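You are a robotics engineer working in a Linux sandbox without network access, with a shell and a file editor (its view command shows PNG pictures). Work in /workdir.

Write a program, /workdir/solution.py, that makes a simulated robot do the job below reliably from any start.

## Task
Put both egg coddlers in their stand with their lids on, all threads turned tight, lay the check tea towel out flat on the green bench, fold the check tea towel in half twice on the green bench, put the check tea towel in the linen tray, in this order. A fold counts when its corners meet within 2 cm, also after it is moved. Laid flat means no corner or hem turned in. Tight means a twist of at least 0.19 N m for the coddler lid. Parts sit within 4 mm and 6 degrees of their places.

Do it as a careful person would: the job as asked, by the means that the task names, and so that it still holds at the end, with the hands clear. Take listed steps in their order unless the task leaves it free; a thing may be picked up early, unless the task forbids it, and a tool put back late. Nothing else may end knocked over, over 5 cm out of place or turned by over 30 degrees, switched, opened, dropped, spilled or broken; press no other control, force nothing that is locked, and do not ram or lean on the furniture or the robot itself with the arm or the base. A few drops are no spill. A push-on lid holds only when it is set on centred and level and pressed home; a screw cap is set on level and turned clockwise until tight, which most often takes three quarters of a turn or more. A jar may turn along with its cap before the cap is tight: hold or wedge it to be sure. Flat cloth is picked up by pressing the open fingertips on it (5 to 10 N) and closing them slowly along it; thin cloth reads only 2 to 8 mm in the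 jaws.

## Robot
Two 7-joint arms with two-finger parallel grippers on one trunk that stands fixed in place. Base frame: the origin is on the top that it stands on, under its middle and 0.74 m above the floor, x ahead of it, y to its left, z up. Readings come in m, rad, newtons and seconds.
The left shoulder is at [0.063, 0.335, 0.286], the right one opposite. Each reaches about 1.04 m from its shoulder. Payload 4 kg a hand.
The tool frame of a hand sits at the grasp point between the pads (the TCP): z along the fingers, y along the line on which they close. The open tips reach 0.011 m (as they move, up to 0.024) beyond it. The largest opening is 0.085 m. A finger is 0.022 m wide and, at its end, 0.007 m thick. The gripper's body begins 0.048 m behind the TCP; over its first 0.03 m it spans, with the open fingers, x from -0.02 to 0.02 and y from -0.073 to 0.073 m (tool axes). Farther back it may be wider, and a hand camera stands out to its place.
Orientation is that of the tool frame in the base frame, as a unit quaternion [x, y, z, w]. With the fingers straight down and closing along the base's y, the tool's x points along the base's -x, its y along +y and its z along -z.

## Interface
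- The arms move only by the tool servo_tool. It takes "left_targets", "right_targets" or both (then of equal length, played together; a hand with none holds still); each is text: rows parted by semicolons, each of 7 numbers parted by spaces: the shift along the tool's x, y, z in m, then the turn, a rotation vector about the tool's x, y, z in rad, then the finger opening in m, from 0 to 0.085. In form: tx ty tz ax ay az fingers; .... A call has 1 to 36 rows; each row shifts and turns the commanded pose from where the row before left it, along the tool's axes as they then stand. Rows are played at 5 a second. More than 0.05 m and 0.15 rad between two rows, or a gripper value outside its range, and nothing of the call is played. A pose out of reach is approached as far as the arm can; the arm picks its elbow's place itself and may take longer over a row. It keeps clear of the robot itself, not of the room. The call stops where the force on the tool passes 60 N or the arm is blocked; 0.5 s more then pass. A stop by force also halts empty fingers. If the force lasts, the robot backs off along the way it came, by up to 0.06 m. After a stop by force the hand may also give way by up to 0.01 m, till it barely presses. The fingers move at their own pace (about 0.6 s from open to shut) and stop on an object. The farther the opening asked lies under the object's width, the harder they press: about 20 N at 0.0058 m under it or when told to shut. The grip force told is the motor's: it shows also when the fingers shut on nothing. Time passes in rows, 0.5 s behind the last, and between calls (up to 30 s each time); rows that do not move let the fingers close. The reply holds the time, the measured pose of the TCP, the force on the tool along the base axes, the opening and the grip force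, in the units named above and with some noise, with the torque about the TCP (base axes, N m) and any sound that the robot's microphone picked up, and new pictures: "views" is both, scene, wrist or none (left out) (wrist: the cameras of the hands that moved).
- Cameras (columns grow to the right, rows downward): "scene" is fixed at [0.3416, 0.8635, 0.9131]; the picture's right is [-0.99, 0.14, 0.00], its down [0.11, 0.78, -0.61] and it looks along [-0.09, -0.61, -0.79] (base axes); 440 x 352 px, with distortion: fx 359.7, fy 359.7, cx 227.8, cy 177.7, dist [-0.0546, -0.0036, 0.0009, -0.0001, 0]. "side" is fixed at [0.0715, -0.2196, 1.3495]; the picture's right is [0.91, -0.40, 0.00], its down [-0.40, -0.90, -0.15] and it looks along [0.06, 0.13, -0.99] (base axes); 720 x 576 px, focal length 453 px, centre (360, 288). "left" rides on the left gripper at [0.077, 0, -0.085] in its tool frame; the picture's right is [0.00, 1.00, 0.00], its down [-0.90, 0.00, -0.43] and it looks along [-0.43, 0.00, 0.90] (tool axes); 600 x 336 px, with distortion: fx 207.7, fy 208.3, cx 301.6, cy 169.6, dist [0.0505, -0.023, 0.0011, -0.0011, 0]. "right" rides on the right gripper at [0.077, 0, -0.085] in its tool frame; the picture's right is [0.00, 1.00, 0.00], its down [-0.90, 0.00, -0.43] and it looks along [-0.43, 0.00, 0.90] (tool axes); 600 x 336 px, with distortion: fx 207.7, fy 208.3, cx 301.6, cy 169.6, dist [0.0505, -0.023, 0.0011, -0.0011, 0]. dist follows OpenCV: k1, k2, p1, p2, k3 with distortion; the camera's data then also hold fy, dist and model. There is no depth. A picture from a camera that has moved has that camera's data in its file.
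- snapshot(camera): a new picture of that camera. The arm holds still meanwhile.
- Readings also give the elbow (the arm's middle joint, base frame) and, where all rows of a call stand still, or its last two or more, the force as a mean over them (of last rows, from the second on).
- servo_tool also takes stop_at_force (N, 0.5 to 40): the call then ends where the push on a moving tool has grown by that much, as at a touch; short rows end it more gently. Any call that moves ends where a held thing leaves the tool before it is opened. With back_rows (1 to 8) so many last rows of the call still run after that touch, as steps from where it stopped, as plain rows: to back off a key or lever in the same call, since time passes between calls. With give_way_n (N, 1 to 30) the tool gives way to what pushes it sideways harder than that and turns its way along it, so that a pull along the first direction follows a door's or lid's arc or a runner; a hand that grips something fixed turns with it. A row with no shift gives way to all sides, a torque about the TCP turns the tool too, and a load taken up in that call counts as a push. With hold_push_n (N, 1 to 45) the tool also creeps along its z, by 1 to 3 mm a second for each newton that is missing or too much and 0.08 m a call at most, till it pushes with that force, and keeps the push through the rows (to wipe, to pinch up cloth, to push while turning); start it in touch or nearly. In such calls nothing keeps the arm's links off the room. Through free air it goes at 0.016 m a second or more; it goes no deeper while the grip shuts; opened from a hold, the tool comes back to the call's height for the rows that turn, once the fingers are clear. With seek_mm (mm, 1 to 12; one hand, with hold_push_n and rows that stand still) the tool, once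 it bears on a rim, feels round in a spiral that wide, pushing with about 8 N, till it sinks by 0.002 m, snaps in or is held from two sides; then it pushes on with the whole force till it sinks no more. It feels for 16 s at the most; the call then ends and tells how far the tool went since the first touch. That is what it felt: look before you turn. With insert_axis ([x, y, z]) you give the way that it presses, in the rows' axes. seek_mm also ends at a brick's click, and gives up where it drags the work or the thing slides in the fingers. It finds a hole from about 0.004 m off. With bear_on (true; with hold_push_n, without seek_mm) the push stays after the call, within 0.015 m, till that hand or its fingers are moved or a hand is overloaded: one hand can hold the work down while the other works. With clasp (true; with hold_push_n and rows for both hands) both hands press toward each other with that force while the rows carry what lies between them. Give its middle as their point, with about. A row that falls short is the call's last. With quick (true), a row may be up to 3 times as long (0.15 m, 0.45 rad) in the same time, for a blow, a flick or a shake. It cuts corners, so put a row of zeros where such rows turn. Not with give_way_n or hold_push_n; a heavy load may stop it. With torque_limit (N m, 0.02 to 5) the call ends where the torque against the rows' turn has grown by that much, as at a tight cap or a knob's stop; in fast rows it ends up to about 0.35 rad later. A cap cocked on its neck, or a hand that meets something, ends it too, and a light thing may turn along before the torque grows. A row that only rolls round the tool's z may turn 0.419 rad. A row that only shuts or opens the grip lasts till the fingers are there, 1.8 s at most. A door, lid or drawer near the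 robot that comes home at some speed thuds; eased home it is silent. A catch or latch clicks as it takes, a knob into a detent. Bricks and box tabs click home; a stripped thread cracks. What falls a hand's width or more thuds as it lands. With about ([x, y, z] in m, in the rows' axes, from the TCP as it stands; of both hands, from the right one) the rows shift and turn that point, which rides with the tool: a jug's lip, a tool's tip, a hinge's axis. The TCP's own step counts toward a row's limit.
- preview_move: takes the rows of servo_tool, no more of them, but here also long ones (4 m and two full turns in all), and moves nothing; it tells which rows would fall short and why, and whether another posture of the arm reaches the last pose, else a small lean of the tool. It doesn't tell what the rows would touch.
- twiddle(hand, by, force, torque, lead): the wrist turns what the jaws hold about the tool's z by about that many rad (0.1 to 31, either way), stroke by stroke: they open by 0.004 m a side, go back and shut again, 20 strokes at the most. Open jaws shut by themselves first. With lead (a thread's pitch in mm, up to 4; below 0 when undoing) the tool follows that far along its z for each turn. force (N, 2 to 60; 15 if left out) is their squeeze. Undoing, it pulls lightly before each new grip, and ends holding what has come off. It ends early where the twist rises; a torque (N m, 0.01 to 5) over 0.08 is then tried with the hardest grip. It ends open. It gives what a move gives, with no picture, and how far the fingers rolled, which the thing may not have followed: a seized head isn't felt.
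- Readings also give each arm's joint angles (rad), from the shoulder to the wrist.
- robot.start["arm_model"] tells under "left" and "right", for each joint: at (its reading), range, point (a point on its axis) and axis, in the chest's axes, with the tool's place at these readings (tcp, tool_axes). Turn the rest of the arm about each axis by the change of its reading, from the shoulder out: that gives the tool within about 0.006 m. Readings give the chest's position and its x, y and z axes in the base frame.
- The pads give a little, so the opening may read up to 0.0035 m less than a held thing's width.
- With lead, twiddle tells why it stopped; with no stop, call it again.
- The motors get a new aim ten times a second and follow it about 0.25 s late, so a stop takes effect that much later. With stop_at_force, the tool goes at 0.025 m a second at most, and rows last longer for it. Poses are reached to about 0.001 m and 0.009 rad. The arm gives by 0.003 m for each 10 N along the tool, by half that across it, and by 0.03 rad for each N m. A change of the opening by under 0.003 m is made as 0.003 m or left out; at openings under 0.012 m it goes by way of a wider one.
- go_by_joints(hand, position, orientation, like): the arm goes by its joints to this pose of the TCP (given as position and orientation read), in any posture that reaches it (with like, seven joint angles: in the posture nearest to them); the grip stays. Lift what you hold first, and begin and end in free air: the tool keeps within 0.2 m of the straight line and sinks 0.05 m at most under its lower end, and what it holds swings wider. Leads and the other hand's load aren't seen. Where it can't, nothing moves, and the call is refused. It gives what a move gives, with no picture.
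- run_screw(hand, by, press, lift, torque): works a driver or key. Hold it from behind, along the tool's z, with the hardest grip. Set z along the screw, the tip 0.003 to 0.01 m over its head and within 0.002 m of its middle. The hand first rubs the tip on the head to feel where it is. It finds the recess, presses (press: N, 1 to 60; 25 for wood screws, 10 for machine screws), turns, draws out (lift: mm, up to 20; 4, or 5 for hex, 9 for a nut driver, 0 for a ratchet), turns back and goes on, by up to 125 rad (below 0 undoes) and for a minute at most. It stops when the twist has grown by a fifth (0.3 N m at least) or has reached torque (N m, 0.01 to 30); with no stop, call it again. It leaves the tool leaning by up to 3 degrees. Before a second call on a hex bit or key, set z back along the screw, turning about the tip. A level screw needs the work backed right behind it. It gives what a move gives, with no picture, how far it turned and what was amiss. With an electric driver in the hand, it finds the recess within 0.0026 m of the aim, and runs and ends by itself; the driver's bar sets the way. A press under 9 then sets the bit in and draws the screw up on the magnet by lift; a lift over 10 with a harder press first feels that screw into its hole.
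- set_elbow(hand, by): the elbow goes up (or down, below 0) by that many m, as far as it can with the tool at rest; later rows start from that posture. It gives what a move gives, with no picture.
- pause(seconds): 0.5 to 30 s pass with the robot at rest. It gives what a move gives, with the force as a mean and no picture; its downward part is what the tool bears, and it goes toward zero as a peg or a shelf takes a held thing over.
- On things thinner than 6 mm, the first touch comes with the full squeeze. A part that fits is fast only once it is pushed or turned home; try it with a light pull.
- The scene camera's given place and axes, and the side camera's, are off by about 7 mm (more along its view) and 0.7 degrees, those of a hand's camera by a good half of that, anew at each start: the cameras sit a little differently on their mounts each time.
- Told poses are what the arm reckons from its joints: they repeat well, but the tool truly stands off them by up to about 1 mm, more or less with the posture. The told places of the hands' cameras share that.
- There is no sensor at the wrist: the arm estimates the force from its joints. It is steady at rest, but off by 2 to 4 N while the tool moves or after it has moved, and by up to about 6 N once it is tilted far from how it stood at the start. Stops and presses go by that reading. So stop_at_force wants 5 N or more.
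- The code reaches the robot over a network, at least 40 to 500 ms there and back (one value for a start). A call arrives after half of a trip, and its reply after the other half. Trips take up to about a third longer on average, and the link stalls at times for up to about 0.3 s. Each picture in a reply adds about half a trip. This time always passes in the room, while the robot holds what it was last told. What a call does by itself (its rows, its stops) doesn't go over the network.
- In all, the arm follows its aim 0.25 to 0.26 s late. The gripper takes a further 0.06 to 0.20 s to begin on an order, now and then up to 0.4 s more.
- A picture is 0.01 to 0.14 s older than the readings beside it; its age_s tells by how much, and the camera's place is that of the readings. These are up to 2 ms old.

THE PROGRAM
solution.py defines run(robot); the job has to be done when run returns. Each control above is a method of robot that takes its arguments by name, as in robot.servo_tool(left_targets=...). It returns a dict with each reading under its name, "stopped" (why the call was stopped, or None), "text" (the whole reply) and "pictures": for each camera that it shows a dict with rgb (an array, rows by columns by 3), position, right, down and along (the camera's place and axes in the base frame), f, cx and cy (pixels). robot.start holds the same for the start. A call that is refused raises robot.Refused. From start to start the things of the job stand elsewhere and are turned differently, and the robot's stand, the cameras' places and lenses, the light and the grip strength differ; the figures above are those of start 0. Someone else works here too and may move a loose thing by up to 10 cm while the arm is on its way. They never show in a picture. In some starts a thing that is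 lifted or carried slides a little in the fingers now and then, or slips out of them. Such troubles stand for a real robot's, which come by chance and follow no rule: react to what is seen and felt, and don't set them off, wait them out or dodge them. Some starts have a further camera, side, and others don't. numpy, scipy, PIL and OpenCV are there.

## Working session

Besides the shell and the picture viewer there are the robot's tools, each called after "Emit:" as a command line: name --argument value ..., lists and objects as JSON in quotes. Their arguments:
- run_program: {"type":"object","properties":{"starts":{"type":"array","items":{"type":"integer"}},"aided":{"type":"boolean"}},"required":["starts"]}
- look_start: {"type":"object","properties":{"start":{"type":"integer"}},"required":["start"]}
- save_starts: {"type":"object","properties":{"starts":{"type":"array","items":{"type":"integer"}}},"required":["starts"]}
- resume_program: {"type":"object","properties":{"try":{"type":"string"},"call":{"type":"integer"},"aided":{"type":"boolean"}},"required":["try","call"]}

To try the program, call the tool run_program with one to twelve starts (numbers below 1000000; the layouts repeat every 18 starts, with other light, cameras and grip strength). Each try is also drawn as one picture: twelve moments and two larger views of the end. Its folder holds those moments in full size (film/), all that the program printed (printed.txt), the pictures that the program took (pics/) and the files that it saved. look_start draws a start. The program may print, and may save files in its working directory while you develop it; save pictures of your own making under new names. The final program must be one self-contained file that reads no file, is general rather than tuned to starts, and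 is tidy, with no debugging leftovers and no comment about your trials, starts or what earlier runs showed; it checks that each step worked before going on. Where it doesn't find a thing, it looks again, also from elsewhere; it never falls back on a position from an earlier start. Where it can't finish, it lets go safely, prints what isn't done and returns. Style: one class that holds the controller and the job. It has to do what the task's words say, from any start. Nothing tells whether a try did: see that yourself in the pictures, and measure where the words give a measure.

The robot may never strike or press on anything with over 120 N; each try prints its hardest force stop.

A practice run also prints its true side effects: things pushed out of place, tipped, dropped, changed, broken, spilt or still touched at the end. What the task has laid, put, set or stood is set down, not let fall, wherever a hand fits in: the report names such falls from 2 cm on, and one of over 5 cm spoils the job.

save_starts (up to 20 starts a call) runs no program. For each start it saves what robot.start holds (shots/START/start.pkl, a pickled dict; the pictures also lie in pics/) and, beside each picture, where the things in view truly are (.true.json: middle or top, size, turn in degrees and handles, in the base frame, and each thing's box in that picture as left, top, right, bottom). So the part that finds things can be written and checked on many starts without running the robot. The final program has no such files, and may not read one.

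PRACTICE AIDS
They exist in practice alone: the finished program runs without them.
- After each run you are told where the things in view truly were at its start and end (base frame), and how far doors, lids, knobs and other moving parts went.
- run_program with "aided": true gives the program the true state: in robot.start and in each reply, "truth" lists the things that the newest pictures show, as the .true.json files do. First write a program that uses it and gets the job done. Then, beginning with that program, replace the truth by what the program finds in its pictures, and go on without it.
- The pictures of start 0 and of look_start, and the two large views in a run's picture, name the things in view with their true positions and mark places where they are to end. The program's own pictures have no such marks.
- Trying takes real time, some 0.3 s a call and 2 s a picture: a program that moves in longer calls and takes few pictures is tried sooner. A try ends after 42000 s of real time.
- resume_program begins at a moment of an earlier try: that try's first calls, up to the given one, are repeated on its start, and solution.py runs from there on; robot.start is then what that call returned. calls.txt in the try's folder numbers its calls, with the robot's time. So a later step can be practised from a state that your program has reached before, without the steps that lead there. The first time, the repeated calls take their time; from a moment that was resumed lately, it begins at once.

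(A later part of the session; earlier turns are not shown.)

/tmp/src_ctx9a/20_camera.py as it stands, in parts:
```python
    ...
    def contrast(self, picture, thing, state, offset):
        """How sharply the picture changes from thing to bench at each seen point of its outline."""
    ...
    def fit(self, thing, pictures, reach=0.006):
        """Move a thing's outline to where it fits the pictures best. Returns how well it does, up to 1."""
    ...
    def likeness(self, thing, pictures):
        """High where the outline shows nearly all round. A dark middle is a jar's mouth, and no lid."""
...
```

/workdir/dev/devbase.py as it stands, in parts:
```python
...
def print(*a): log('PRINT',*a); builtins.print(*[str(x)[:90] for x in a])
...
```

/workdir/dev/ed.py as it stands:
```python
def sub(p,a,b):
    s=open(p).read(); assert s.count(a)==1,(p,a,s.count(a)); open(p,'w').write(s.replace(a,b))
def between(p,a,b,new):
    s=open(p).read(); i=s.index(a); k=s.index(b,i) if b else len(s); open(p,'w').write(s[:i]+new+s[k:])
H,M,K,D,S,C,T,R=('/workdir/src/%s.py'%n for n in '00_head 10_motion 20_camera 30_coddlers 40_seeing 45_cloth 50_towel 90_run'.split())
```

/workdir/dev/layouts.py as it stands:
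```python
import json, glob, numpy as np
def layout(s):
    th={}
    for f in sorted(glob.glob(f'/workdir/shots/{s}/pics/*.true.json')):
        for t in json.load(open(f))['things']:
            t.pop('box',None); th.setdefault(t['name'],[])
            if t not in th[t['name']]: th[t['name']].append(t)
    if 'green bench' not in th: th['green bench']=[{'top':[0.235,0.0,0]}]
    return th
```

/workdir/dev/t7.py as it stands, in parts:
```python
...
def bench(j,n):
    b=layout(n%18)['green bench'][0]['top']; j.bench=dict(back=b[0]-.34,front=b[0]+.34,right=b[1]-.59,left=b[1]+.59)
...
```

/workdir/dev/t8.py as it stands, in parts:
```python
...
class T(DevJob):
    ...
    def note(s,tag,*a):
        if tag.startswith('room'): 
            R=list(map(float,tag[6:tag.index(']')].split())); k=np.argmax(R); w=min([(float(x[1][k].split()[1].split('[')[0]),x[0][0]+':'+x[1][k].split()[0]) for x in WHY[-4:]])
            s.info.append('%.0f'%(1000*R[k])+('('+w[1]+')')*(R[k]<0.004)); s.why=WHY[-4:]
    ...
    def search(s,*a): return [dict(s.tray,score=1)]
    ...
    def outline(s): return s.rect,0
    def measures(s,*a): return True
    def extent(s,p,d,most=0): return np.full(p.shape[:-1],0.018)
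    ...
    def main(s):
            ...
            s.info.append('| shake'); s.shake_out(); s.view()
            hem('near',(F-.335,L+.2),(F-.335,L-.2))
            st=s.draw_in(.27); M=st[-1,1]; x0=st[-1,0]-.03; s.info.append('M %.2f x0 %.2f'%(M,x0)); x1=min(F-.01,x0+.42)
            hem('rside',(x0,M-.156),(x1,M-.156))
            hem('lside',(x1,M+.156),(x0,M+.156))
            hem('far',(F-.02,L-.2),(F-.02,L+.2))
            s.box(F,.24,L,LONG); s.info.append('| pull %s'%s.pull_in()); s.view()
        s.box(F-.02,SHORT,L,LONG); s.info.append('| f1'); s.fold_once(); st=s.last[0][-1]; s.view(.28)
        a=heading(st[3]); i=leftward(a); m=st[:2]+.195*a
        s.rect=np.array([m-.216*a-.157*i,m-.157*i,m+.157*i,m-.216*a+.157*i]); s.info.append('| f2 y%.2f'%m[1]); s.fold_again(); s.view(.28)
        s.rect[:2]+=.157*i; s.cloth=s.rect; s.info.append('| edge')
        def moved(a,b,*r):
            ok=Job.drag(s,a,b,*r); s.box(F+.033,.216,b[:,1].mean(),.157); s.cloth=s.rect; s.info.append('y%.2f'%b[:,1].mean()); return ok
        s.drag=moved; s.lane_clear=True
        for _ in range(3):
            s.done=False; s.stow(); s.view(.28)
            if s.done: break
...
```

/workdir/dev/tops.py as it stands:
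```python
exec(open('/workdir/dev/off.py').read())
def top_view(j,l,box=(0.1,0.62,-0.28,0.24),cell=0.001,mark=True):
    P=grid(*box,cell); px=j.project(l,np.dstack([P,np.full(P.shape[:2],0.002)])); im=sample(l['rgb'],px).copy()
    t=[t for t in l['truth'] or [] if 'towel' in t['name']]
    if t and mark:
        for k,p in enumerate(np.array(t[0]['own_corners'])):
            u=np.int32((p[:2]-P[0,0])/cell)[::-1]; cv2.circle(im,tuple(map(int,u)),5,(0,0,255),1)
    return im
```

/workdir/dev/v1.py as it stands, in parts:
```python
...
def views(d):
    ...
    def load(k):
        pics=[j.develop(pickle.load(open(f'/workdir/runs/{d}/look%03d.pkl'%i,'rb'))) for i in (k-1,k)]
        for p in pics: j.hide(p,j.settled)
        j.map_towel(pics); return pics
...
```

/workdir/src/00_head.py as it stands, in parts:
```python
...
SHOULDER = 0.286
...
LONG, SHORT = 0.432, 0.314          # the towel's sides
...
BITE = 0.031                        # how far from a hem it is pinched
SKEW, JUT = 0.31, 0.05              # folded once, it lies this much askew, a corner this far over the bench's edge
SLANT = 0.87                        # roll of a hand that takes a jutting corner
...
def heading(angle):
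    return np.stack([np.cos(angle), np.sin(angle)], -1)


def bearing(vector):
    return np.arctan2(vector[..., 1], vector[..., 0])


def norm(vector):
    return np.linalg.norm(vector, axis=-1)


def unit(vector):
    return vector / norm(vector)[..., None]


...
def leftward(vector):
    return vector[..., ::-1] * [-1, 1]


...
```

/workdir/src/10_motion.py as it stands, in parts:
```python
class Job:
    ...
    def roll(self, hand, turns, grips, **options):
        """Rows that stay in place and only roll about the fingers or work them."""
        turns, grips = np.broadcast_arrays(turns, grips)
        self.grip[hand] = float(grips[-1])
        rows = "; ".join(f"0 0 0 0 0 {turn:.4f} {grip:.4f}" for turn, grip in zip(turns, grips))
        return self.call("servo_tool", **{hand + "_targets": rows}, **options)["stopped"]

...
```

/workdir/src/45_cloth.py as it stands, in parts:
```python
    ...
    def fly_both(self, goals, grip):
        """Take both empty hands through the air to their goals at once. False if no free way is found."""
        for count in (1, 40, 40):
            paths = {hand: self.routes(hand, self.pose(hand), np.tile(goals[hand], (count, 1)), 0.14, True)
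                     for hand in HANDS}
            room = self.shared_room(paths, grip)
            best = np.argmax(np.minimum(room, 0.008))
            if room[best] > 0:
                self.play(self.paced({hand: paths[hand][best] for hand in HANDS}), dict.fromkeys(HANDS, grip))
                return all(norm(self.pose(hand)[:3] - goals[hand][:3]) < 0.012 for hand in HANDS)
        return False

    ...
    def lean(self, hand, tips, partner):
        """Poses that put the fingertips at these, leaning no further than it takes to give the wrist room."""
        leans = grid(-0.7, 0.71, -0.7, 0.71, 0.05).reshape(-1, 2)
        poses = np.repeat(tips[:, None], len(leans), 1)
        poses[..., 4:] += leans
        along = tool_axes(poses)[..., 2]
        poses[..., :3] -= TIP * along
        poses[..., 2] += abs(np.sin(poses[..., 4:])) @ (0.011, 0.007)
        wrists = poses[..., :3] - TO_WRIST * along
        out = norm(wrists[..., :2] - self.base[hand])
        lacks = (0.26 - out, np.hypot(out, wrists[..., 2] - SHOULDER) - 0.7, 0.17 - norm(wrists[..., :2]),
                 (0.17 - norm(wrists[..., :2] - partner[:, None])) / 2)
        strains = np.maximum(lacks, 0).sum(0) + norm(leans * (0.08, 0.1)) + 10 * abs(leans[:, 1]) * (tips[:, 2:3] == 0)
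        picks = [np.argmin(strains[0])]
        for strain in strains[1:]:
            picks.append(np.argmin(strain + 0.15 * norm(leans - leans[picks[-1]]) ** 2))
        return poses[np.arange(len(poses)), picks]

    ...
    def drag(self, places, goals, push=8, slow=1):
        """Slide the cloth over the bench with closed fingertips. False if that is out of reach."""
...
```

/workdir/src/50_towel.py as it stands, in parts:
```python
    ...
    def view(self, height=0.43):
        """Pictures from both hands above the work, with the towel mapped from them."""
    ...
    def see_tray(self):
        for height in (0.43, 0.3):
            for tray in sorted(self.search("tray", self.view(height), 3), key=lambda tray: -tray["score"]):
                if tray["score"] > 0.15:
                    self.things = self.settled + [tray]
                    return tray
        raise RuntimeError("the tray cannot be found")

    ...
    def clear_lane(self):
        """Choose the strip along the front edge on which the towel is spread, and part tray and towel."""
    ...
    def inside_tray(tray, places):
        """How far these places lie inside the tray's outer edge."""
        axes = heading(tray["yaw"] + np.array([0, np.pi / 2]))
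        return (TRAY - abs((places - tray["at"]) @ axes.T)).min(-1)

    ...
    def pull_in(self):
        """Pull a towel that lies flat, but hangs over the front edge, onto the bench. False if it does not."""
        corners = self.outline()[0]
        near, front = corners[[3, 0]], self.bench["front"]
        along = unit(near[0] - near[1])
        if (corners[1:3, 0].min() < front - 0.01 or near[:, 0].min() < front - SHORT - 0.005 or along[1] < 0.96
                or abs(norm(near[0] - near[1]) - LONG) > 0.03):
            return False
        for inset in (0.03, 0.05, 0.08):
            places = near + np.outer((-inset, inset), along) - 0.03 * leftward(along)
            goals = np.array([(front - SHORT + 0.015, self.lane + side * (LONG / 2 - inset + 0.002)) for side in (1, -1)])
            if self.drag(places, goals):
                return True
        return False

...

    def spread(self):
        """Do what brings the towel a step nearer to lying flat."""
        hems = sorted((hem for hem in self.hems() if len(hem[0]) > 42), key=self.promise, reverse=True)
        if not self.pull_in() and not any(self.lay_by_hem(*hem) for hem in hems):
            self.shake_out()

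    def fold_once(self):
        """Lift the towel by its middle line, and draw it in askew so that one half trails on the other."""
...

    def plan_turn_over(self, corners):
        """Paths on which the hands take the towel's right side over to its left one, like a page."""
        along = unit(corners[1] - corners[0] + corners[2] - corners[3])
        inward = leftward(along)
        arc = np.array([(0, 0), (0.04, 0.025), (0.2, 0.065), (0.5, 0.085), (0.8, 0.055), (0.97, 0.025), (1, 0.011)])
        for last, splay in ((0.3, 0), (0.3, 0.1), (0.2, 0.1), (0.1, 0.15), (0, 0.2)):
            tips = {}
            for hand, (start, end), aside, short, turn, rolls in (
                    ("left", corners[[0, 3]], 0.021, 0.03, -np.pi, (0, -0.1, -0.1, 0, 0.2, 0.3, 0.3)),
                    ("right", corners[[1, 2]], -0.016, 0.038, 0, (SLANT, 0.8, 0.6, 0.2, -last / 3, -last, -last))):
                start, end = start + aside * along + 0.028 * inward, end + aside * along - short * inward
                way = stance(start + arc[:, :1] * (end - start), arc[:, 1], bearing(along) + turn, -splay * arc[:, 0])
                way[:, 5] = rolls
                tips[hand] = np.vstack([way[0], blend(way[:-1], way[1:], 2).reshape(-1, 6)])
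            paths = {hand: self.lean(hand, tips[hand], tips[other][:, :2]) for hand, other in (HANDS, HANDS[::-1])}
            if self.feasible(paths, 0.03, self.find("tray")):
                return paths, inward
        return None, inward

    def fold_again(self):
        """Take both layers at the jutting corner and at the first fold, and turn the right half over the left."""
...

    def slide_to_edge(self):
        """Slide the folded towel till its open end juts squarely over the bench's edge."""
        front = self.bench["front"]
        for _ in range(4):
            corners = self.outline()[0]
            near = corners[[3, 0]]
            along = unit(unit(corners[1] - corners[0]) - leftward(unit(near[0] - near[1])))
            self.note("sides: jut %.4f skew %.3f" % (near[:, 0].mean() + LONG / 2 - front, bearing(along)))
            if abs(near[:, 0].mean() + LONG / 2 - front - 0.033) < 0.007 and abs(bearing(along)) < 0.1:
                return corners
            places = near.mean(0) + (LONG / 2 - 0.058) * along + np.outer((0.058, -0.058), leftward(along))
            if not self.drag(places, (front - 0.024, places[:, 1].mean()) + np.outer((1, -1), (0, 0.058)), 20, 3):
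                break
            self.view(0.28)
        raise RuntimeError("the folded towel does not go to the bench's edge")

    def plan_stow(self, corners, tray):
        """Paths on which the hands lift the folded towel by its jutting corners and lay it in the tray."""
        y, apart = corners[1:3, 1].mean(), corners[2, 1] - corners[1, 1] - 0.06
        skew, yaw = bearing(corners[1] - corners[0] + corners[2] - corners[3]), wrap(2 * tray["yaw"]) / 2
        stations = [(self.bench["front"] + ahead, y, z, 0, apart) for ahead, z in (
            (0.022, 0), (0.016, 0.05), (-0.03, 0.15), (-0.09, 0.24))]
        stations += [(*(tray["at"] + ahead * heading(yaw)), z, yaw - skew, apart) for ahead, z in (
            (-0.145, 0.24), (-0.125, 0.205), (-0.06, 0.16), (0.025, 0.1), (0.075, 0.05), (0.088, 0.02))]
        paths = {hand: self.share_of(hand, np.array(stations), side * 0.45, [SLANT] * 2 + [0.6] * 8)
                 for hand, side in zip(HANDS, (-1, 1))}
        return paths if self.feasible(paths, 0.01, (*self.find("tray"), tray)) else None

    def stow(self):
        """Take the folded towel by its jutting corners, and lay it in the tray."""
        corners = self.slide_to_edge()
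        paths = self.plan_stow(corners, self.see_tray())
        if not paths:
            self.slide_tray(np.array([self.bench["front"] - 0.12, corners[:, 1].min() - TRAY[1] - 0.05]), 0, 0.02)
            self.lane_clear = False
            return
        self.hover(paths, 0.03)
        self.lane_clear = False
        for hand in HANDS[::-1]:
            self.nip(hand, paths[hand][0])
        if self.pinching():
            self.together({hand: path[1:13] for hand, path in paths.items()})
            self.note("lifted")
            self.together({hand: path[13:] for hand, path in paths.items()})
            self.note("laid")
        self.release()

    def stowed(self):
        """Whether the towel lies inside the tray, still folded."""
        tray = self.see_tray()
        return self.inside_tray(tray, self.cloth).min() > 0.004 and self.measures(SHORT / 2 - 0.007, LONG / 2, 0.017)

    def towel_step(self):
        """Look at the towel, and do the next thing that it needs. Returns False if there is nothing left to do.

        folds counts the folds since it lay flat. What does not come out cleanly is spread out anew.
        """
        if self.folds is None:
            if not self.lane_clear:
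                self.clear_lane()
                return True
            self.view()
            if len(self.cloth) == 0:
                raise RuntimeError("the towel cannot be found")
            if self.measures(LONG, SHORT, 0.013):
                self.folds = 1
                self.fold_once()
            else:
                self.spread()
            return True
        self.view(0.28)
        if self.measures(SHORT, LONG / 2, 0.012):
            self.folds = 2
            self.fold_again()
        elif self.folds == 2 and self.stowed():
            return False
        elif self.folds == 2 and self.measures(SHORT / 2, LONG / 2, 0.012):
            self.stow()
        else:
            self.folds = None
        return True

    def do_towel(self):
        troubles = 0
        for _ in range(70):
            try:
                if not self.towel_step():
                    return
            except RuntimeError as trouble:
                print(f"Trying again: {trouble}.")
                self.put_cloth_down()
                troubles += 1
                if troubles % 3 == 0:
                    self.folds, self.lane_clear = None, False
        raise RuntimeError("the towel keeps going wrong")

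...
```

```bash
cd /workdir; cat > /tmp/e.py <<'E'
exec(open('/workdir/dev/ed.py').read())
sub(H,'0.31, 0.05  ','0.31, 0.049 ')
between(T,'    def slide_to_edge(','    def plan_stow(','')
sub(T,'''    def plan_turn_over(self, corners):
        """Paths on which the hands take the towel's right side over to its left one, like a page."""
''','''    def bring_to_edge(self, wide, skew, jut):
        """Slide the folded towel till it lies this askew, with its far right corner this far over the bench's edge."""
        aim, span = self.bench["front"] + jut, np.array([[1], [-1]]) * 0.37 * wide
        for _ in range(4):
            corners = self.outline()[0]
            near = corners[[3, 0]]
            along = unit(unit(corners[1] - corners[0]) - leftward(unit(near[0] - near[1])))
            far = near.mean(0) + LONG / 2 * along
            off = far[0] + wide / 2 * along[1] * (skew > 0) - aim
            self.note("sides: off %.4f skew %.3f" % (off, bearing(along)))
            if abs(off) < 0.007 and abs(bearing(along) - skew) < 0.08:
                return corners
            middle = far - (jut + 0.025) * along
            goal = aim - wide / 2 * np.sin(skew) - (jut + 0.025) * np.cos(skew), middle[1]
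            if not self.drag(middle + span * leftward(along), goal + span * leftward(heading(skew)), 20, 3):
                break
            self.view(0.28)
        raise RuntimeError("the folded towel does not go to the bench's edge")

    def plan_turn_over(self, corners):
        """Paths on which the hands take the towel's right side over to its left one, like a page."""
''')
sub(T,'corners = self.slide_to_edge()','corners = self.bring_to_edge(SHORT / 2, 0, 0.033)')
sub(T,'''        corners = self.outline()[0]
        paths, inward = self.plan_turn_over(corners)
        self.note("sides: jut %.4f skew %.3f" % (corners[1, 0] - self.bench["front"], bearing(inward) - np.pi / 2))
''','''        paths, inward = self.plan_turn_over(self.bring_to_edge(SHORT, SKEW, JUT))
''')
sub(T,'[[1, 2]], -0.016, 0.038','[[1, 2]], -0.013, 0.038')
sub(T,'end + aside * along - short * inward','end + (aside - 0.009) * along - short * inward')
between(T,'    def measures(','    def spread(','''    def measures(self, wide, deep, play, overhang=0.0):
        """Whether the towel lies as a clean rectangle of this size along y and x."""
        corners, stray = self.outline()
        sides = norm(corners - np.roll(corners, -1, 0)) - (deep, wide, deep, wide) - 0.003
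        if corners[1:3, 0].min() > self.bench["front"] - 0.012:
            sides[::2] += np.clip(-sides[::2], 0, overhang)
        self.note("sides %s stray %.4f" % (sides, stray))
        return max(stray, *abs(sides)) < play

''')
between(T,'    def stowed(','    def do_towel(','''    def towel_step(self):
        """Look at the towel, and do the next thing that it needs. Returns False if there is nothing left to do.

        folds counts the folds since it lay flat. What does not come out cleanly is spread out anew.
        """
        if self.folds is None:
            if not self.lane_clear:
                self.clear_lane()
                return True
            self.view()
            if len(self.cloth) == 0:
                raise RuntimeError("the towel cannot be found")
            if self.measures(LONG, SHORT, 0.0125):
                self.folds = 1
                self.fold_once()
            else:
                self.spread()
            return True
        if self.folds == 2 and (depths := self.inside_tray(self.see_tray(), self.cloth)).max() > 0.01:
            self.folds, self.lane_clear = None, False
            return not (depths.min() > -0.005 and self.measures(SHORT / 2 + 0.01, LONG / 2, 0.028))
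        self.view(0.28)
        if self.measures(SHORT, LONG / 2, 0.012):
            self.folds = 2
            self.fold_again()
        elif self.folds == 2 and self.measures(SHORT / 2, LONG / 2, 0.02, 0.06):
            self.stow()
        else:
            self.folds = None
        return True

''')
sub(C,'for count in (1, 40, 40):','for count, over in ((1, 0.14), (40, 0.14), (40, 0.09)):')
sub(C,'(count, 1)), 0.14, True)','(count, 1)), over, True)')
sub(C,'- SHOULDER) - 0.7,','- SHOULDER) - 0.69,')
Y='/workdir/dev/t8.py'
sub(Y,"m=st[:2]+.195*a","m=st[:2]+.195*a; m[0]=F+JUT-.157*a[1]")
E
python3 /tmp/e.py; ./build.sh dev/devbase.py;  python3 dev/t8.py -q 2>&1 | sed 's/ sim .*| f2//' | cut -c1-220; grep -n -i -B3 -A3 "cannot be found" runs/030_start23/log.txt | head -30 | cut -c1-200; cat src/20_camera.py | sed -n '1,200p'
```

```text
0 ok y0.03 other@10/13 -0.000 joint@12/13 0.014[ 0.5  0.6 -0.2  2.4 -0.  -0.1  2.2] | edge other@12/25 0.009 y0.08 other@16/37 0.010
1 ok y-0.07 other@12/13 0.003 | edge other@12/25 0.009 y-0.01 bench@0/37 0.021 tray(0.28,-0.39 t0.00)
2 ok y0.03 other@12/13 0.008 | edge other@12/25 0.009 y0.08 bench@0/37 0.021 tray(0.29,-0.33 t0.00)
3 ok y-0.08 other@12/13 0.003 | edge other@12/25 0.009 y-0.02 bench@0/37 0.021 tray(0.34,-0.37 t0.00)
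4 ok y-0.04 other@12/13 0.004 | edge other@12/25 0.009 y0.01 bench@0/37 0.021 tray(0.34,-0.41 t0.00)
5 ok y0.01 other@12/13 0.002 | edge other@12/25 0.009 y0.07 bench@0/37 0.021 tray(0.40,-0.30 t0.00)
Traceback (most recent call last):
  File "/workdir/dev/t8.py", line 73, in <module>
    try: j.main(); res='ok'
         ~~~~~~^^
  File "/workdir/dev/t8.py", line 59, in main
    s.rect=np.array([m-.216*a-.157*i,m-.157*i,m+.157*i,m-.216*a+.157*i]); s.info.append('| f2 y%.2f'%m[1]); s.fold_again(); s.view(.28)
                                                                                                            ~~~~~~~~~~~~^^
  File "<string>", line 1613, in fold_again
  File "<string>", line 1244, in pinch
  File "<string>", line 1228, in press_along
  File "<string>", line 217, in play
  File "<string>", line 1733, in call
  File "<string>", line 189, in call
  File "<string>", line 23, in servo_tool
AssertionError: [-0.      0.034  -0.0052 -0.212   0.0554 -0.0295  0.042 ]
41-[192] 341s tray [ 0.382  0.38   0.33  -0.002  0.156  0.   ] 0.0853 F[ 0.  0. -2.] [ 0.418 -0.204  0.041 -0.214 -0.001 -0.006] 0.0067 F[ 2.  1. -0.]
42-[198] 355s VIEW pics 32 [[371,93,3],[292,107,1],[278,37,49],[388,-133,1]] open 0.26 top 0.066
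43-[201] 358s VIEW pics 34 [[371,93,3],[292,107,1],[278,37,49],[388,-133,1]] open 0.26 top 0.066
44:PRINT Trying again: the tray cannot be found.
45-[204] 361s VIEW pics 36 [[371,93,3],[292,107,1],[278,37,49],[388,-133,1]] open 0.26 top 0.066
46-   tray [ 0.4217 -0.5295] 0.5 tray [-3.3 -1.5] (0.38) 0.0
47-lane -0.17499999999999993 {'back': np.float64(-0.10699999999999976), 'front': np.float64(0.5730000000000003), 'right': np.float64(-0.5879999999999999), 'left': np.float64(0.5840000000000012)}
--
117-   sides [-0.0036  0.0087  0.0371  0.0112] stray 0.0413
118-[312] 664s VIEW pics 56 [[535,41,1],[451,92,1],[470,180,1],[524,193,1]] open 0.27 top 0.037
119-[315] 667s VIEW pics 58 [[535,41,1],[451,92,1],[470,180,1],[524,193,1]] open 0.27 top 0.037
120:PRINT Trying again: the tray cannot be found.
121-[318] 668s VIEW pics 60 [[535,41,1],[451,92,1],[470,180,1],[524,193,1]] open 0.27 top 0.037
122-   sides [-0.0636 -0.0882 -0.0216 -0.0879] stray 0.0417
123-   sides [-0.0046  0.0098  0.0374  0.0101] stray 0.0417
124-[321] 670s VIEW pics 62 [[535,41,1],[451,92,1],[470,180,1],[524,193,1]] open 0.27 top 0.037
125-[324] 673s VIEW pics 64 [[535,41,1],[451,92,1],[470,180,1],[524,193,1]] open 0.27 top 0.037
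126:PRINT Trying again: the tray cannot be found.
127-[327] 675s VIEW pics 66 [[535,41,1],[451,92,1],[470,180,1],[524,193,1]] open 0.27 top 0.037
128-[330] 677s VIEW pics 68 [[535,41,1],[451,92,1],[470,180,1],[524,193,1]] open 0.27 top 0.037
129:PRINT Trying again: the tray cannot be found.
130-[333] 679s VIEW pics 70 [[535,41,1],[451,92,1],[470,180,1],[524,193,1]] open 0.27 top 0.037
131-[336] 682s VIEW pics 72 [[535,41,1],[451,92,1],[470,180,1],[524,193,1]] open 0.27 top 0.037
132:PRINT Trying again: the tray cannot be found.
133-[339] 684s VIEW pics 74 [[535,41,1],[451,92,1],[470,180,1],[524,193,1]] open 0.27 top 0.037
134-[342] 686s VIEW pics 76 [[535,41,1],[451,92,1],[470,180,1],[524,193,1]] open 0.27 top 0.037
135:PRINT Trying again: the tray cannot be found.
136-[345] 688s VIEW pics 78 [[535,41,1],[451,92,1],[470,180,1],[524,193,1]] open 0.27 top 0.037
137-[348] 690s VIEW pics 80 [[535,41,1],[451,92,1],[470,180,1],[524,193,1]] open 0.27 top 0.037
138:PRINT Trying again: the tray cannot be found.
    # ------------------------------------------------------------------ cameras

    def look(self, hand):
        """A new picture from this hand's camera."""
        picture = dict(self.call("snapshot", camera=hand)["pictures"][hand])
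        picture.update(hand=hand, gaps={side: self.gap(side) for side in HANDS},
                       angles={side: np.array([self.now[side + "_joint angles"]]) for side in HANDS})
        return self.develop(picture)

    def develop(self, picture):
        """Add to a picture where the robot does not hide the view, and its colours against the bench's."""
        rgb = picture["rgb"].astype(np.float32)
        height, width = rgb.shape[:2]
        origin, rays = self.rays(picture, grid(1.5, height, 1.5, width, 4)[..., ::-1])
        balls = [self.arm_balls(side, picture["angles"][side], picture["gaps"][side])[0] for side in HANDS]
        for x, y, radius, top in MAST + tuple((*self.base[side], 0.05, 0.3) for side in HANDS):
            balls.append([(x, y, z, radius + 0.006) for z in np.arange(0.02, min(top, 0.6), radius * 0.8)])
        balls = np.vstack(balls)
        offsets = balls[:, :3] - origin
        reach = norm(offsets) ** 2 - (balls[:, 3] + 0.003) ** 2
        hidden = (rays @ offsets[reach > 0.001].T > np.sqrt(reach[reach > 0.001])).any(-1)
        hidden = np.uint8(cv2.resize(np.float32(hidden), (width, height)) > 0.2)
        dark = np.uint8(cv2.blur(rgb.max(-1), (3, 3)) < 0.45 * np.percentile(rgb[..., 1], 75))
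        hidden = cv2.dilate(hidden | dark & cv2.dilate(hidden, np.ones((41, 41))), np.ones((5, 5))) > 0
        level = np.log(cv2.GaussianBlur(rgb, (0, 0), 0.6) + 8)
        tint = level[..., ::2] - level[..., 1:2]
        clear = tint[~hidden][::5]
        green = np.median(clear[clear @ (0.6, 0.4) < np.percentile(clear @ (0.6, 0.4), 12)], axis=0)
        for _ in range(3):
            green = np.median(clear[norm(clear - green) < 0.09], axis=0)
        tint -= green
        pale, warm = tint @ np.float32([0.6, 0.8]), tint @ np.float32([0.8, -0.6])
        picture.update(seen=np.float32(~hidden), light=level[..., 1], pale=pale, warm=warm,
                       grey=np.clip(pale / 0.2, 0, 1) * np.clip((0.4 - warm) / 0.2, 0, 1),
                       brown=np.clip(warm / 0.7, 0, 1), tan=np.clip((warm - 0.5 * pale) / 0.3, 0, 1))
        return picture

    def camera(self, picture):
        """The camera's place and axes, with the error of its mount taken out."""
        axes = np.array([picture["right"], picture["down"], picture["along"]]).T
        mount = self.mount[picture["hand"]]
        return picture["position"] + axes @ mount[:3], axes @ Rotation.from_rotvec(mount[3:]).as_matrix()

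    def project(self, picture, points):
        """Pixels of points in the base frame; far outside the picture for what it cannot show."""
        origin, axes = self.camera(picture)
        local = (points - origin) @ axes
        x, y = np.moveaxis(local[..., :2] / np.maximum(local[..., 2:], 1e-3), -1, 0)
        k1, k2, p1, p2, k3 = picture.get("dist", [0] * 5)
        r2 = x * x + y * y
        bulge = 1 + r2 * (k1 + r2 * (k2 + r2 * k3))
        u = picture["cx"] + picture["f"] * (x * bulge + 2 * p1 * x * y + p2 * (r2 + 2 * x * x))
        v = picture["cy"] + picture.get("fy", picture["f"]) * (y * bulge + p1 * (r2 + 2 * y * y) + 2 * p2 * x * y)
        return np.where(r2[..., None] < 2.6, np.stack([u, v], -1), -99).astype(np.float32)

    def rays(self, picture, pixels):
        """The camera's place, and the unit directions in which these pixels look."""
        lens = np.array([[picture["f"], 0, picture["cx"]], [0, picture.get("fy", picture["f"]), picture["cy"]],
                         [0, 0, 1]])
        flat = cv2.undistortPoints(np.float64(pixels).reshape(-1, 1, 2), lens, np.float64(picture.get("dist", [0] * 5)))
        origin, axes = self.camera(picture)
        rays = np.c_[flat[:, 0], np.ones(len(flat))] @ axes.T
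        return origin, (rays / norm(rays)[:, None]).reshape(pixels.shape[:-1] + (3,))

    def from_above(self, picture, places, z, *layers):
        """Whether each of a grid of places at height z is in view, and the named layers there."""
        pixels = self.project(picture, np.dstack([places, np.full(places.shape[:2], z)]))
        return [sample(picture["seen"], pixels) > 0.99] + [sample(picture[layer], pixels) for layer in layers]

    def calibrate(self, pictures):
        """Find the error of a hand camera's mount from marks that several of its pictures show."""
        hand, cell, half, play = pictures[0]["hand"], 0.0015, 9, 12
        places = grid(0.1, 0.56, -0.4, 0.6, cell)
        views = [self.from_above(picture, places, 0.012, "light", "warm", "pale") for picture in pictures]
        whole = [cv2.erode(np.uint8(view[0]), np.ones((2 * half + 7,) * 2)) for view in views]
        views = [np.dstack(view[1:]) for view in views]
        on_bench, tracks = self.inside_bench(places) > 0.02, []
        for first, view in enumerate(views):
            matt = cv2.dilate(np.uint8((view[..., 1] > 0.12) & (view[..., 2] > 0.17) & on_bench), np.ones((9, 9)))
            marks = cv2.goodFeaturesToTrack(view[..., 0].copy(), 60, 0.02, 7, mask=whole[first] & matt, blockSize=5)
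            for column, row in np.int32([] if marks is None else marks[:, 0]):
                patch = view[row - half:row + half + 1, column - half:column + half + 1]
                track = np.full((len(views), 2), np.nan)
                for index, other in enumerate(views):
                    reach = half + play
                    if min(row, column) < reach or not whole[index][row, column]:
                        continue
                    window = other[row - reach:row + reach + 1, column - reach:column + reach + 1]
                    match = cv2.matchTemplate(window, patch, cv2.TM_CCOEFF_NORMED)
                    spot, score = summit(match)
                    if score > 0.8:
                        place = np.r_[places[row, column] + (spot - play) * cell, 0.012]
                        track[index] = self.project(pictures[index], place)
                if np.isfinite(track[:, 0]).sum() > 1:
                    tracks.append(track)
        if len(tracks) < 20:
            raise RuntimeError(f"the {hand} camera shows too few marks to be calibrated")
        found = np.isfinite(tracks)[..., :1]
        tracks = np.where(found, tracks, 100.0)
        spread = np.repeat([0.003, 0.005], 3)

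        def misfit(mount):
            self.mount[hand] = mount * spread
            origins, rays = zip(*(self.rays(picture, tracks[:, index]) for index, picture in enumerate(pictures)))
            origins, rays = np.array(origins), np.stack(rays, 1)
            across = (np.eye(3) - rays[..., None] * rays[..., None, :]) * found[..., None]
            points = np.linalg.solve(across.sum(1), (across @ origins[..., None]).sum(1))[:, None, :, 0]
            misses = (across @ (points - origins)[..., None])[..., 0] / norm(points - origins)[..., None]
            misses = misses[found[..., 0]].ravel() / 0.002
            return np.r_[np.sign(misses) * np.sqrt(np.log1p(misses ** 2)), 2 * mount]

        self.mount[hand] = optimize.least_squares(misfit, np.zeros(6)).x * spread

    @staticmethod
    def points(thing):
        return Rotation.from_rotvec([0, 0, thing["yaw"]]).apply(SHAPES[thing["kind"]]) + [*thing["at"], thing["z"]]

    def contrast(self, picture, thing, state, offset):
        """How sharply the picture changes from thing to bench at each seen point of its outline."""
        pixels = self.project(picture, self.points(dict(thing, at=state[:2], yaw=state[2])))
        if pixels.min() == -99:
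            return np.zeros(0)
        hull = cv2.convexHull(pixels)[:, 0]
        hull = np.vstack([hull, hull[:1]])
        along = np.r_[0, np.cumsum(norm(np.diff(hull, axis=0)))]
        rim = np.stack([np.interp(np.arange(72) / 72 * along[-1], along, line) for line in hull.T], -1)
        out = (np.roll(rim, -1, 0) - np.roll(rim, 1, 0))[:, ::-1] * [1, -1]
        sides = np.float32(rim + np.array([-offset, offset])[:, None, None] * out / (norm(out)[:, None] + 1e-9))
        inside, outside = sample(picture[LOOKS[thing["kind"]][0]], sides)
        return (inside - outside)[sample(picture["seen"], sides).min(0) > 0.99]

    def fit(self, thing, pictures, reach=0.006):
        """Move a thing's outline to where it fits the pictures best. Returns how well it does, up to 1."""
        free = 3 if thing["kind"] in ("stand", "tray") else 2
        state = np.r_[thing["at"], thing["yaw"]]
        scale = np.array([1, 1, 12])[:free]

        def edges(values, offset):
            return np.concatenate([self.contrast(picture, thing, np.r_[values, state[free:]], offset)
                                   for picture in pictures])

        for offset, step in ((4, reach), (1.6, 0.002)):
            simplex = state[:free] + np.vstack([np.zeros(free), step * np.diag(scale)])
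            state[:free] = optimize.minimize(lambda values: -np.sum(edges(values, offset)), state[:free],
                                             method="Nelder-Mead",
                                             options=dict(initial_simplex=simplex, xatol=1e-4, fatol=1)).x
        thing.update(at=state[:2].copy(), yaw=state[2])
        found = edges(state[:free], 2.5)
        return found.sum() / max(len(found), 50)

    # ------------------------------------------------------------------ finding things

    def mosaic(self, pictures, places, z, layer):
        """The mean of a layer over the pictures that show each place, and how many do."""
        seen, values = np.array([self.from_above(picture, places, z, layer) for picture in pictures]).swapaxes(0, 1)
        return (seen * values).sum(0) / np.maximum(seen.sum(0), 1), seen.sum(0)

    def measure_bench(self, pictures):
        places = grid(0.26, 0.7, -0.8, 0.9, CELL)
        pale, count = self.mosaic(pictures, places, 0, "pale")
        bare = (np.hypot(pale, self.mosaic(pictures, places, 0, "warm")[0]) < 0.11) & (count > 0)
        bare = ndimage.binary_opening(bare, np.ones((9, 9)))
        front, ys = places[bare.sum(1) > 60, 0, 0].max() - 0.007, places[0, bare.any(0), 1]
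        self.bench = {"back": front - BENCH_DEPTH, "front": front, "right": ys.min() + 0.008, "left": ys.max() - 0.008}

    def inside_bench(self, places):
        """How far these places lie inside the bench's edges."""
        x, y = places[..., 0], places[..., 1]
        return np.min([x - self.bench["back"], self.bench["front"] - x,
                       y - self.bench["right"], self.bench["left"] - y], axis=0)

    def search(self, kind, pictures, most):
        """Up to this many things of a kind that the pictures may show, each with its score."""
        places = grid(-0.3, 0.7, -0.8, 0.9, CELL)
        layer, z = LOOKS[kind]
        evidence = np.float32(self.mosaic(pictures, places, z, layer)[0] * (self.inside_bench(places) > 0.005))
        yaws = np.arange(0, np.pi, np.pi / 24) if kind in ("stand", "tray") else [0.0]
        half = int(norm(SHAPES[kind][:, :2]).max() / CELL) + 6
        responses = []
        for yaw in yaws:
            inside = np.zeros((2 * half + 1,) * 2, np.uint8)
            outline = self.points(dict(kind=kind, at=(0, 0), z=0, yaw=yaw))[:, 1::-1] / CELL + half
            cv2.fillConvexPoly(inside, cv2.convexHull(np.int32(outline.round())), 1)
            ring = cv2.dilate(inside, np.ones((9, 9))) - cv2.dilate(inside, np.ones((3, 3)))
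            responses.append(cv2.filter2D(evidence, -1, inside / inside.sum() - ring / ring.sum()))
        response, best_yaw = np.max(responses, axis=0), np.argmax(responses, axis=0)
        found = []
        while len(found) < most and response.max() > 0.12:
            index = np.unravel_index(np.argmax(response), response.shape)
            response[norm(places - places[index]) < 0.04] = 0
            thing = dict(kind=kind, at=places[index], z=0.0, yaw=yaws[best_yaw[index]])
            if kind in ("jar", "coddler") and any(norm(thing["at"] - well) < 0.02 for well in self.wells()):
                thing["z"] = WELL_FLOOR
            self.fit(thing, pictures)
            thing["score"] = self.likeness(thing, pictures)
            found.append(thing)
        return found

    def likeness(self, thing, pictures):
        """High where the outline shows nearly all round. A dark middle is a jar's mouth, and no lid."""
```

```bash
cd /workdir; sed -n '200,330p' src/20_camera.py; python3 - <<'E'
import pickle,cv2,numpy as np
ims=[pickle.load(open(f'/workdir/runs/030_start23/look{k:03d}.pkl','rb'))['rgb'][:,:,::-1] for k in (32,34,36,56)]
cv2.imwrite('/workdir/view/a.png',np.vstack([np.hstack(ims[:2]),np.hstack(ims[2:])]))
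E
```

```text
        """High where the outline shows nearly all round. A dark middle is a jar's mouth, and no lid."""
        state = np.r_[thing["at"], thing["yaw"]]
        edges = np.concatenate([self.contrast(picture, thing, state, 2.5) for picture in pictures])
        if len(edges) < 20:
            return 0.0
        score = (edges.mean() + np.percentile(edges, 25)) / 2 * min(1, len(edges) / 72)
        if thing["kind"] in ("lid", "coddler"):
            top = body((0.012, BULK[thing["kind"]][0][1]), (0.055, 0)).reshape(2, -1, 3) + [*thing["at"], thing["z"]]
            shades = []
            for picture in pictures:
                pixels = self.project(picture, top)
                if sample(picture["seen"], pixels).mean() > 0.85:
                    shades.append(np.diff(np.median(sample(picture["light"], pixels), axis=1))[0])
            score -= 0.5 * max(0, np.mean(shades or [0]) - 0.3)
        return score

    def cloth_map(self, pictures, places):
        """Where the towel lies: the largest pale patch with red marks on it."""
        pale, warm = (self.mosaic(pictures, places, 0.008, layer)[0] for layer in ("pale", "warm"))
        patches = ndimage.binary_opening((pale > 0.08) & (warm < pale + 0.12) & (self.inside_bench(places) > 0.005),
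                                         iterations=round(0.012 / (places[1, 0, 0] - places[0, 0, 0])))
        return ndimage.binary_fill_holes(largest(patches, (pale > 0.15) & (warm > 0.08)))

    def sort_out(self, pictures):
        """Tell from the pictures where the stand, the tray, the towel and the coddlers' parts are."""
        places = grid(-0.3, 0.7, -0.8, 0.9, CELL)
        cloth = self.cloth_map(pictures, places)
        self.cloth = places[::2, ::2][cloth[::2, ::2]]
        self.things = self.settled + [thing for kind in ("tray", "stand")[:1 if self.settled else 2]
                                      for thing in self.search(kind, pictures, 1) if thing["score"] > 0.15]
        guesses = [thing for kind in ("jar", "lid", "coddler") for thing in self.search(kind, pictures, 7)]
        small = []
        for thing in sorted(guesses, key=lambda thing: -thing["score"]):
            if thing["score"] > 0.18 and all(norm(thing["at"] - one["at"]) > 0.045 for one in small + self.settled):
                small.append(thing)
        self.things += [thing for thing in small if thing["kind"] != "lid"][:2 - len(self.find("coddler"))]
        self.things += [thing for thing in small if thing["kind"] == "lid"][:len(self.find("jar"))]

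    def find(self, kind):
        return [thing for thing in self.things if thing["kind"] == kind]

    def wells(self):
        return [stand["at"] + side * WELL * heading(stand["yaw"]) for stand in self.find("stand") for side in (-1, 1)]

    def all_found(self):
        closed = len(self.find("coddler"))
        return ([len(self.find(kind)) for kind in ("stand", "tray", "jar", "lid")] == [1, 1, 2 - closed, 2 - closed]
                and len(self.cloth) > 0)

    def view_from(self, hand, poses):
        """Pictures from those of the poses that the hand can get to."""
        pictures = []
        for pose in poses:
            if self.travel(hand, np.r_[pose, 0], needed=False):
                pictures.append(self.look(hand))
        return pictures

    def get_ready(self):
        """Bring both arms into their working posture, and calibrate their cameras on the towel."""
        self.overview = []
        for hand in reversed(HANDS):
            self.unwind(hand, self.rest(hand))
            self.overview.append(self.look(hand))
        self.measure_bench(self.overview)
        places = grid(-0.3, 0.7, -0.8, 0.9, CELL)
        cloth = self.cloth_map(self.overview, places)
        middle = places[cloth].mean(0) if cloth.any() else np.array([0.3, 0.0])
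        for hand, first in zip(reversed(HANDS), self.overview):
            outward = bearing(middle - self.base[hand])
            pictures = [first]
            for turn, tilt, aside in ((-1.5, 0.45, 0.03), (0, -0.1, -0.02), (1.5, 0.45, 0.03), (0, 0.7, 0.12)):
                if self.travel(hand, self.viewpoints(middle, 0.2, outward + turn, tilt, aside), needed=False):
                    pictures.append(self.look(hand))
            self.calibrate(pictures)
            if hand == "right":
                self.park(hand)

    @staticmethod
    def viewpoints(place, height, yaw, tilt, short):
        """Poses of about this yaw, best first, whose TCP stays this far short of being above the place."""
        yaws = yaw + np.array([0, 0.3, -0.3, 0.6, -0.6])
        return stance(place - short * heading(yaws), height, yaws, tilt)

    def survey(self):
        """Find everything on the bench, from more and more sides till nothing is missing."""
        self.park("right")
        pictures = [self.look("right")]
        for poses in SURVEY:
            pictures += self.view_from("left", poses)
            self.measure_bench(pictures + self.overview)
            self.sort_out(pictures)
            if self.all_found():
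                return
        raise RuntimeError("some of the things cannot be found")

    def hide(self, picture, things):
        """Count the parts of a picture that show the floor, or these things, as unseen."""
        height, width = picture["seen"].shape
        origin, rays = self.rays(picture, grid(1.5, height, 1.5, width, 4)[..., ::-1])
        inside = self.inside_bench(origin + origin[2] * rays / np.maximum(-rays[..., 2:], 0.01))
        picture["seen"] *= cv2.resize(inside, (width, height)) > -0.006
        hidden = np.zeros((height, width), np.uint8)
        for thing in things:
            hull = cv2.convexHull(self.project(picture, self.points(thing)))
            if hull.min() > -99:
                cv2.fillConvexPoly(hidden, np.int32(hull), 1)
        picture["seen"] *= 1 - cv2.dilate(hidden, np.ones((7, 7)))

    def locate(self, thing, picture, held=None):
        """Sharpen a thing's place from a close picture. It has to be where it was thought to be."""
        self.hide(picture, [other for other in self.things + [held] if other and other["kind"] in BULK
                            and norm(other["at"] - thing["at"]) > 0.02 and not (self.taken and other is self.taken[0])])
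        seen = dict(thing)
        if self.fit(seen, [picture]) < 0.15 or norm(seen["at"] - thing["at"]) > 0.012:
            self.settled = [] if thing["kind"] == "stand" else self.settled
            raise RuntimeError(f"the {thing['kind']} is not where it was")
        thing.update(seen)
```

View /workdir/view/a.png

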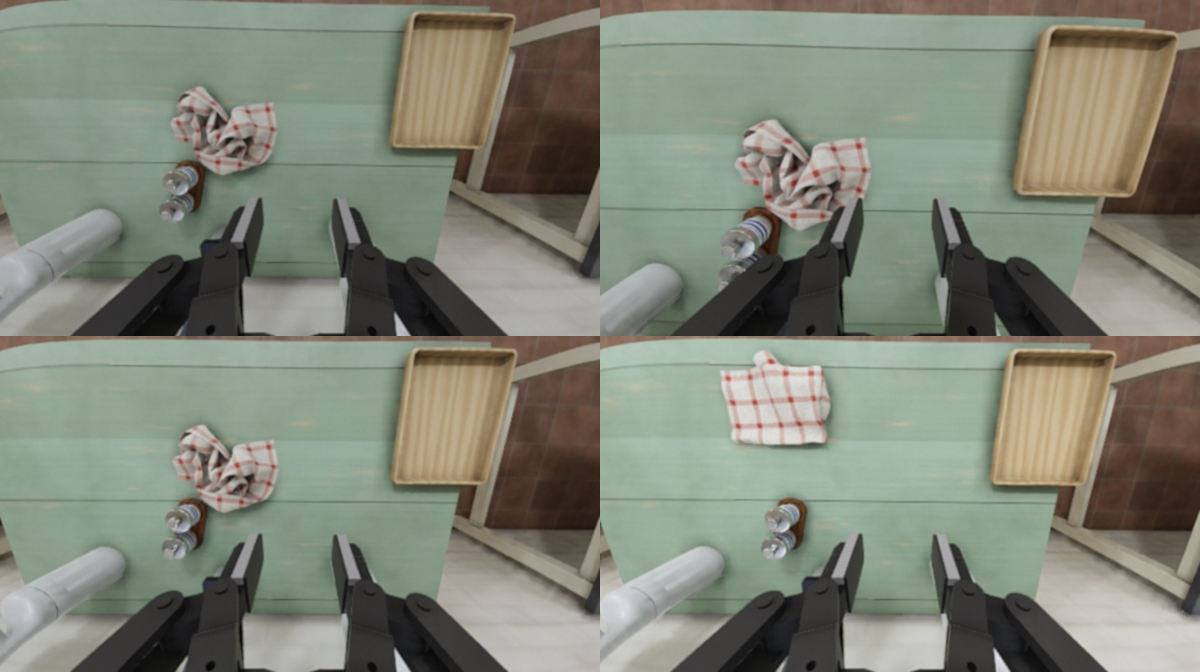

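```bash
cd /workdir; sed -n 1,25p dev/t7.py; cat > /tmp/t.py <<'E'
exec(open('/workdir/dev/v1.py').read().split("if __name__=='__main__'")[0])
j,out,load=views('030_start23')
for k in (32,34,36,56,58):
    p=load(k); print(k,[(t['at'].round(3),round(t['yaw'],2),round(t['score'],2),sum(len(j.contrast(q,t,np.r_[t['at'],t['yaw']],2.5)) for q in p)) for t in j.search('tray',p,3)])
    t=dict(kind='tray',at=np.array([.425,-.528]),yaw=0.,z=0.); s=j.fit(t,p); print('   ',t,s,j.likeness(t,p),[j.contrast(q,t,np.r_[t['at'],t['yaw']],2.5).round(1) for q in p])
E
python3 /tmp/t.py
```

```text
exec(open('/workdir/dev/tops.py').read())
from layouts import layout
def show(j,pics,lab,box=None):
    c=j.cloth.mean(0) if len(j.cloth) else np.array([.3,0]); box=box or (0.08,0.6,c[1]-.28,c[1]+.28); cell=0.0016
    P=grid(*box,cell); acc=0;n=0
    for l in pics:
        px=j.project(l,np.dstack([P,np.full(P.shape[:2],0.002)])); w=(sample(l['seen'],px)>0.99)[...,None]; acc=acc+sample(l['rgb'],px)*np.float32(w); n=n+w
    im=np.uint8(acc/np.maximum(n,1)).copy(); U=lambda p:tuple(map(int,((p[:2]-P[0,0])/cell)[::-1].round()))
    m=np.uint8(j.towel_at('cloth',P)>0.5); cv2.drawContours(im,cv2.findContours(m,0,1)[0],-1,(0,90,0),1)
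    for d in j.dots(): cv2.circle(im,U(d),2,(0,0,0),-1)
    for row,cs in j.hems():
        cv2.polylines(im,[np.int32([U(d) for d in row])],False,(0,0,255),2)
        for d,k in zip(row[[0,-1]],cs):
            if k: cv2.circle(im,U(d),6,(255,255,0),2)
    return im
def bench(j,n):
    b=layout(n%18)['green bench'][0]['top']; j.bench=dict(back=b[0]-.34,front=b[0]+.34,right=b[1]-.59,left=b[1]+.59)
if __name__=='__main__':
    ims=[];lab=[]
    for d,idx in [('012_start72',[0]),('012_start72',[5]),('012_start72',[6]),('012_start73',[3]),('012_start76',[0]),('012_start76',[3]),('012_start80',[0]),('012_start80',[3]),('012_start81',[3]),('012_start82',[0]),('012_start82',[3]),('012_start87',[6]),('012_start87',[8]),('012_start90',[4]),('013_start87',[0,1]),('015_start87',[0,1]),('015_start87',[2,3]),('020_start87',[0,1]),('020_start87',[4,5]),('020_start87',[8])]:
        n=int(d.split('start')[1]); L=looks(d); j=job(n); bench(j,n); pics=[j.develop(dict(L[i])) for i in idx]
        j.map_towel(pics); ims.append(show(j,pics,d)); c,s=j.outline(); lab.append(d[:3]+' %d %s %d'%(n,np.int32(1000*norm(c-np.roll(c,-1,0))),1000*s))
    sheet(ims,5,labels=lab)
32 [(array([ 0.421, -0.472]), np.float64(-0.01), np.float64(0.09), 49), (array([ 0.422, -0.506]), np.float64(-0.01), np.float64(0.12), 46), (array([ 0.418, -0.497]), np.float64(2.84), np.float64(0.06), 40)]
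    {'kind': 'tray', 'at': array([ 0.4216, -0.5292]), 'yaw': np.float64(-0.002155134645758458), 'z': 0.0} 0.6052942430973053 0.36620158660742974 [array([], dtype=float64), array([0.3, 0.5, 0.4, 0.4, 0.4, 0.3, 0.5, 0.4, 0.5, 0.5, 0.7, 0.9, 0.9, 0.9, 0.9, 0.8, 0.8, 0.8, 0.8, 0.8, 0.8, 0.8, 0.7, 0.8, 0.8, 0.8, 0.8, 0.9, 0.9, 0.9, 0.6, 0.5, 0.9, 0.9, 0.9, 0.8, 0.8, 0.9,
       0.8, 0.8, 0.8, 0.9], dtype=float32)]
34 [(array([ 0.421, -0.467]), np.float64(0.0), np.float64(0.09), 50), (array([ 0.422, -0.506]), np.float64(0.02), np.float64(0.11), 45), (array([ 0.429, -0.49 ]), np.float64(0.37), np.float64(0.05), 41)]
    {'kind': 'tray', 'at': array([ 0.4221, -0.5299]), 'yaw': np.float64(-0.0029006405913923547), 'z': 0.0} 0.6143522357940674 0.3910095002502203 [array([], dtype=float64), array([0.6, 0.6, 0.5, 0.4, 0.3, 0.4, 0.4, 0.5, 0.4, 0.6, 0.8, 0.9, 0.9, 0.9, 0.9, 0.9, 0.8, 0.8, 0.8, 0.8, 0.9, 0.9, 0.9, 0.9, 0.9, 0.9, 0.9, 0.9, 1. , 1. , 0.7, 0.4, 0.8, 0.8, 0.8, 0.7, 0.7, 0.8,
       0.7, 0.7, 0.7, 0.7], dtype=float32)]
36 [(array([ 0.421, -0.471]), np.float64(0.0), np.float64(0.1), 50), (array([ 0.422, -0.53 ]), np.float64(0.01), np.float64(0.38), 42), (array([ 0.421, -0.501]), np.float64(3.15), np.float64(0.12), 46)]
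    {'kind': 'tray', 'at': array([ 0.4218, -0.5295]), 'yaw': np.float64(0.00589631998981438), 'z': 0.0} 0.6019462692737579 0.37454948491520357 [array([], dtype=float64), array([0.3, 0.5, 0.3, 0.4, 0.5, 0.4, 0.5, 0.3, 0.5, 0.5, 0.8, 0.9, 0.9, 0.8, 0.8, 0.8, 0.8, 0.7, 0.7, 0.8, 0.8, 0.8, 0.8, 0.8, 0.8, 0.8, 0.8, 0.9, 0.9, 0.9, 0.7, 0.5, 0.8, 0.8, 0.9, 0.8, 0.8, 0.8,
       0.9, 0.9, 0.9, 0.9], dtype=float32)]
56 [(array([ 0.42 , -0.471]), np.float64(0.01), np.float64(0.09), 50), (array([ 0.42 , -0.501]), np.float64(0.01), np.float64(0.12), 46), (array([ 0.422, -0.476]), np.float64(0.53), np.float32(0.07), 96)]
    {'kind': 'tray', 'at': array([ 0.4215, -0.5294]), 'yaw': np.float64(0.0034721098630419245), 'z': 0.0} 0.6031638616323471 0.38571488029427 [array([], dtype=float64), array([0.5, 0.6, 0.4, 0.4, 0.4, 0.3, 0.5, 0.4, 0.5, 0.5, 0.7, 0.9, 0.9, 0.9, 0.8, 0.8, 0.8, 0.7, 0.7, 0.7, 0.7, 0.8, 0.8, 0.8, 0.8, 0.8, 0.8, 0.8, 0.9, 0.9, 0.7, 0.5, 0.8, 0.8, 0.8, 0.8, 0.8, 0.8,
       0.9, 0.9, 0.9, 0.9], dtype=float32)]
58 [(array([ 0.421, -0.467]), np.float64(-0.0), np.float64(0.08), 50), (array([ 0.422, -0.5  ]), np.float64(-0.0), np.float64(0.11), 46), (array([ 0.429, -0.489]), np.float64(0.37), np.float64(0.05), 42)]
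    {'kind': 'tray', 'at': array([ 0.4219, -0.5297]), 'yaw': np.float64(-0.006764322730519828), 'z': 0.0} 0.5999426704645157 0.38392236332098645 [array([], dtype=float64), array([0.4, 0.4, 0.4, 0.3, 0.3, 0.4, 0.5, 0.6, 0.5, 0.6, 0.7, 0.9, 0.9, 0.9, 0.9, 0.9, 0.8, 0.8, 0.8, 0.8, 0.8, 0.9, 0.9, 0.9, 0.9, 0.9, 0.9, 0.8, 1. , 1. , 0.6, 0.4, 0.8, 0.8, 0.7, 0.7, 0.7, 0.7,
       0.6, 0.6, 0.7, 0.6], dtype=float32)]
```

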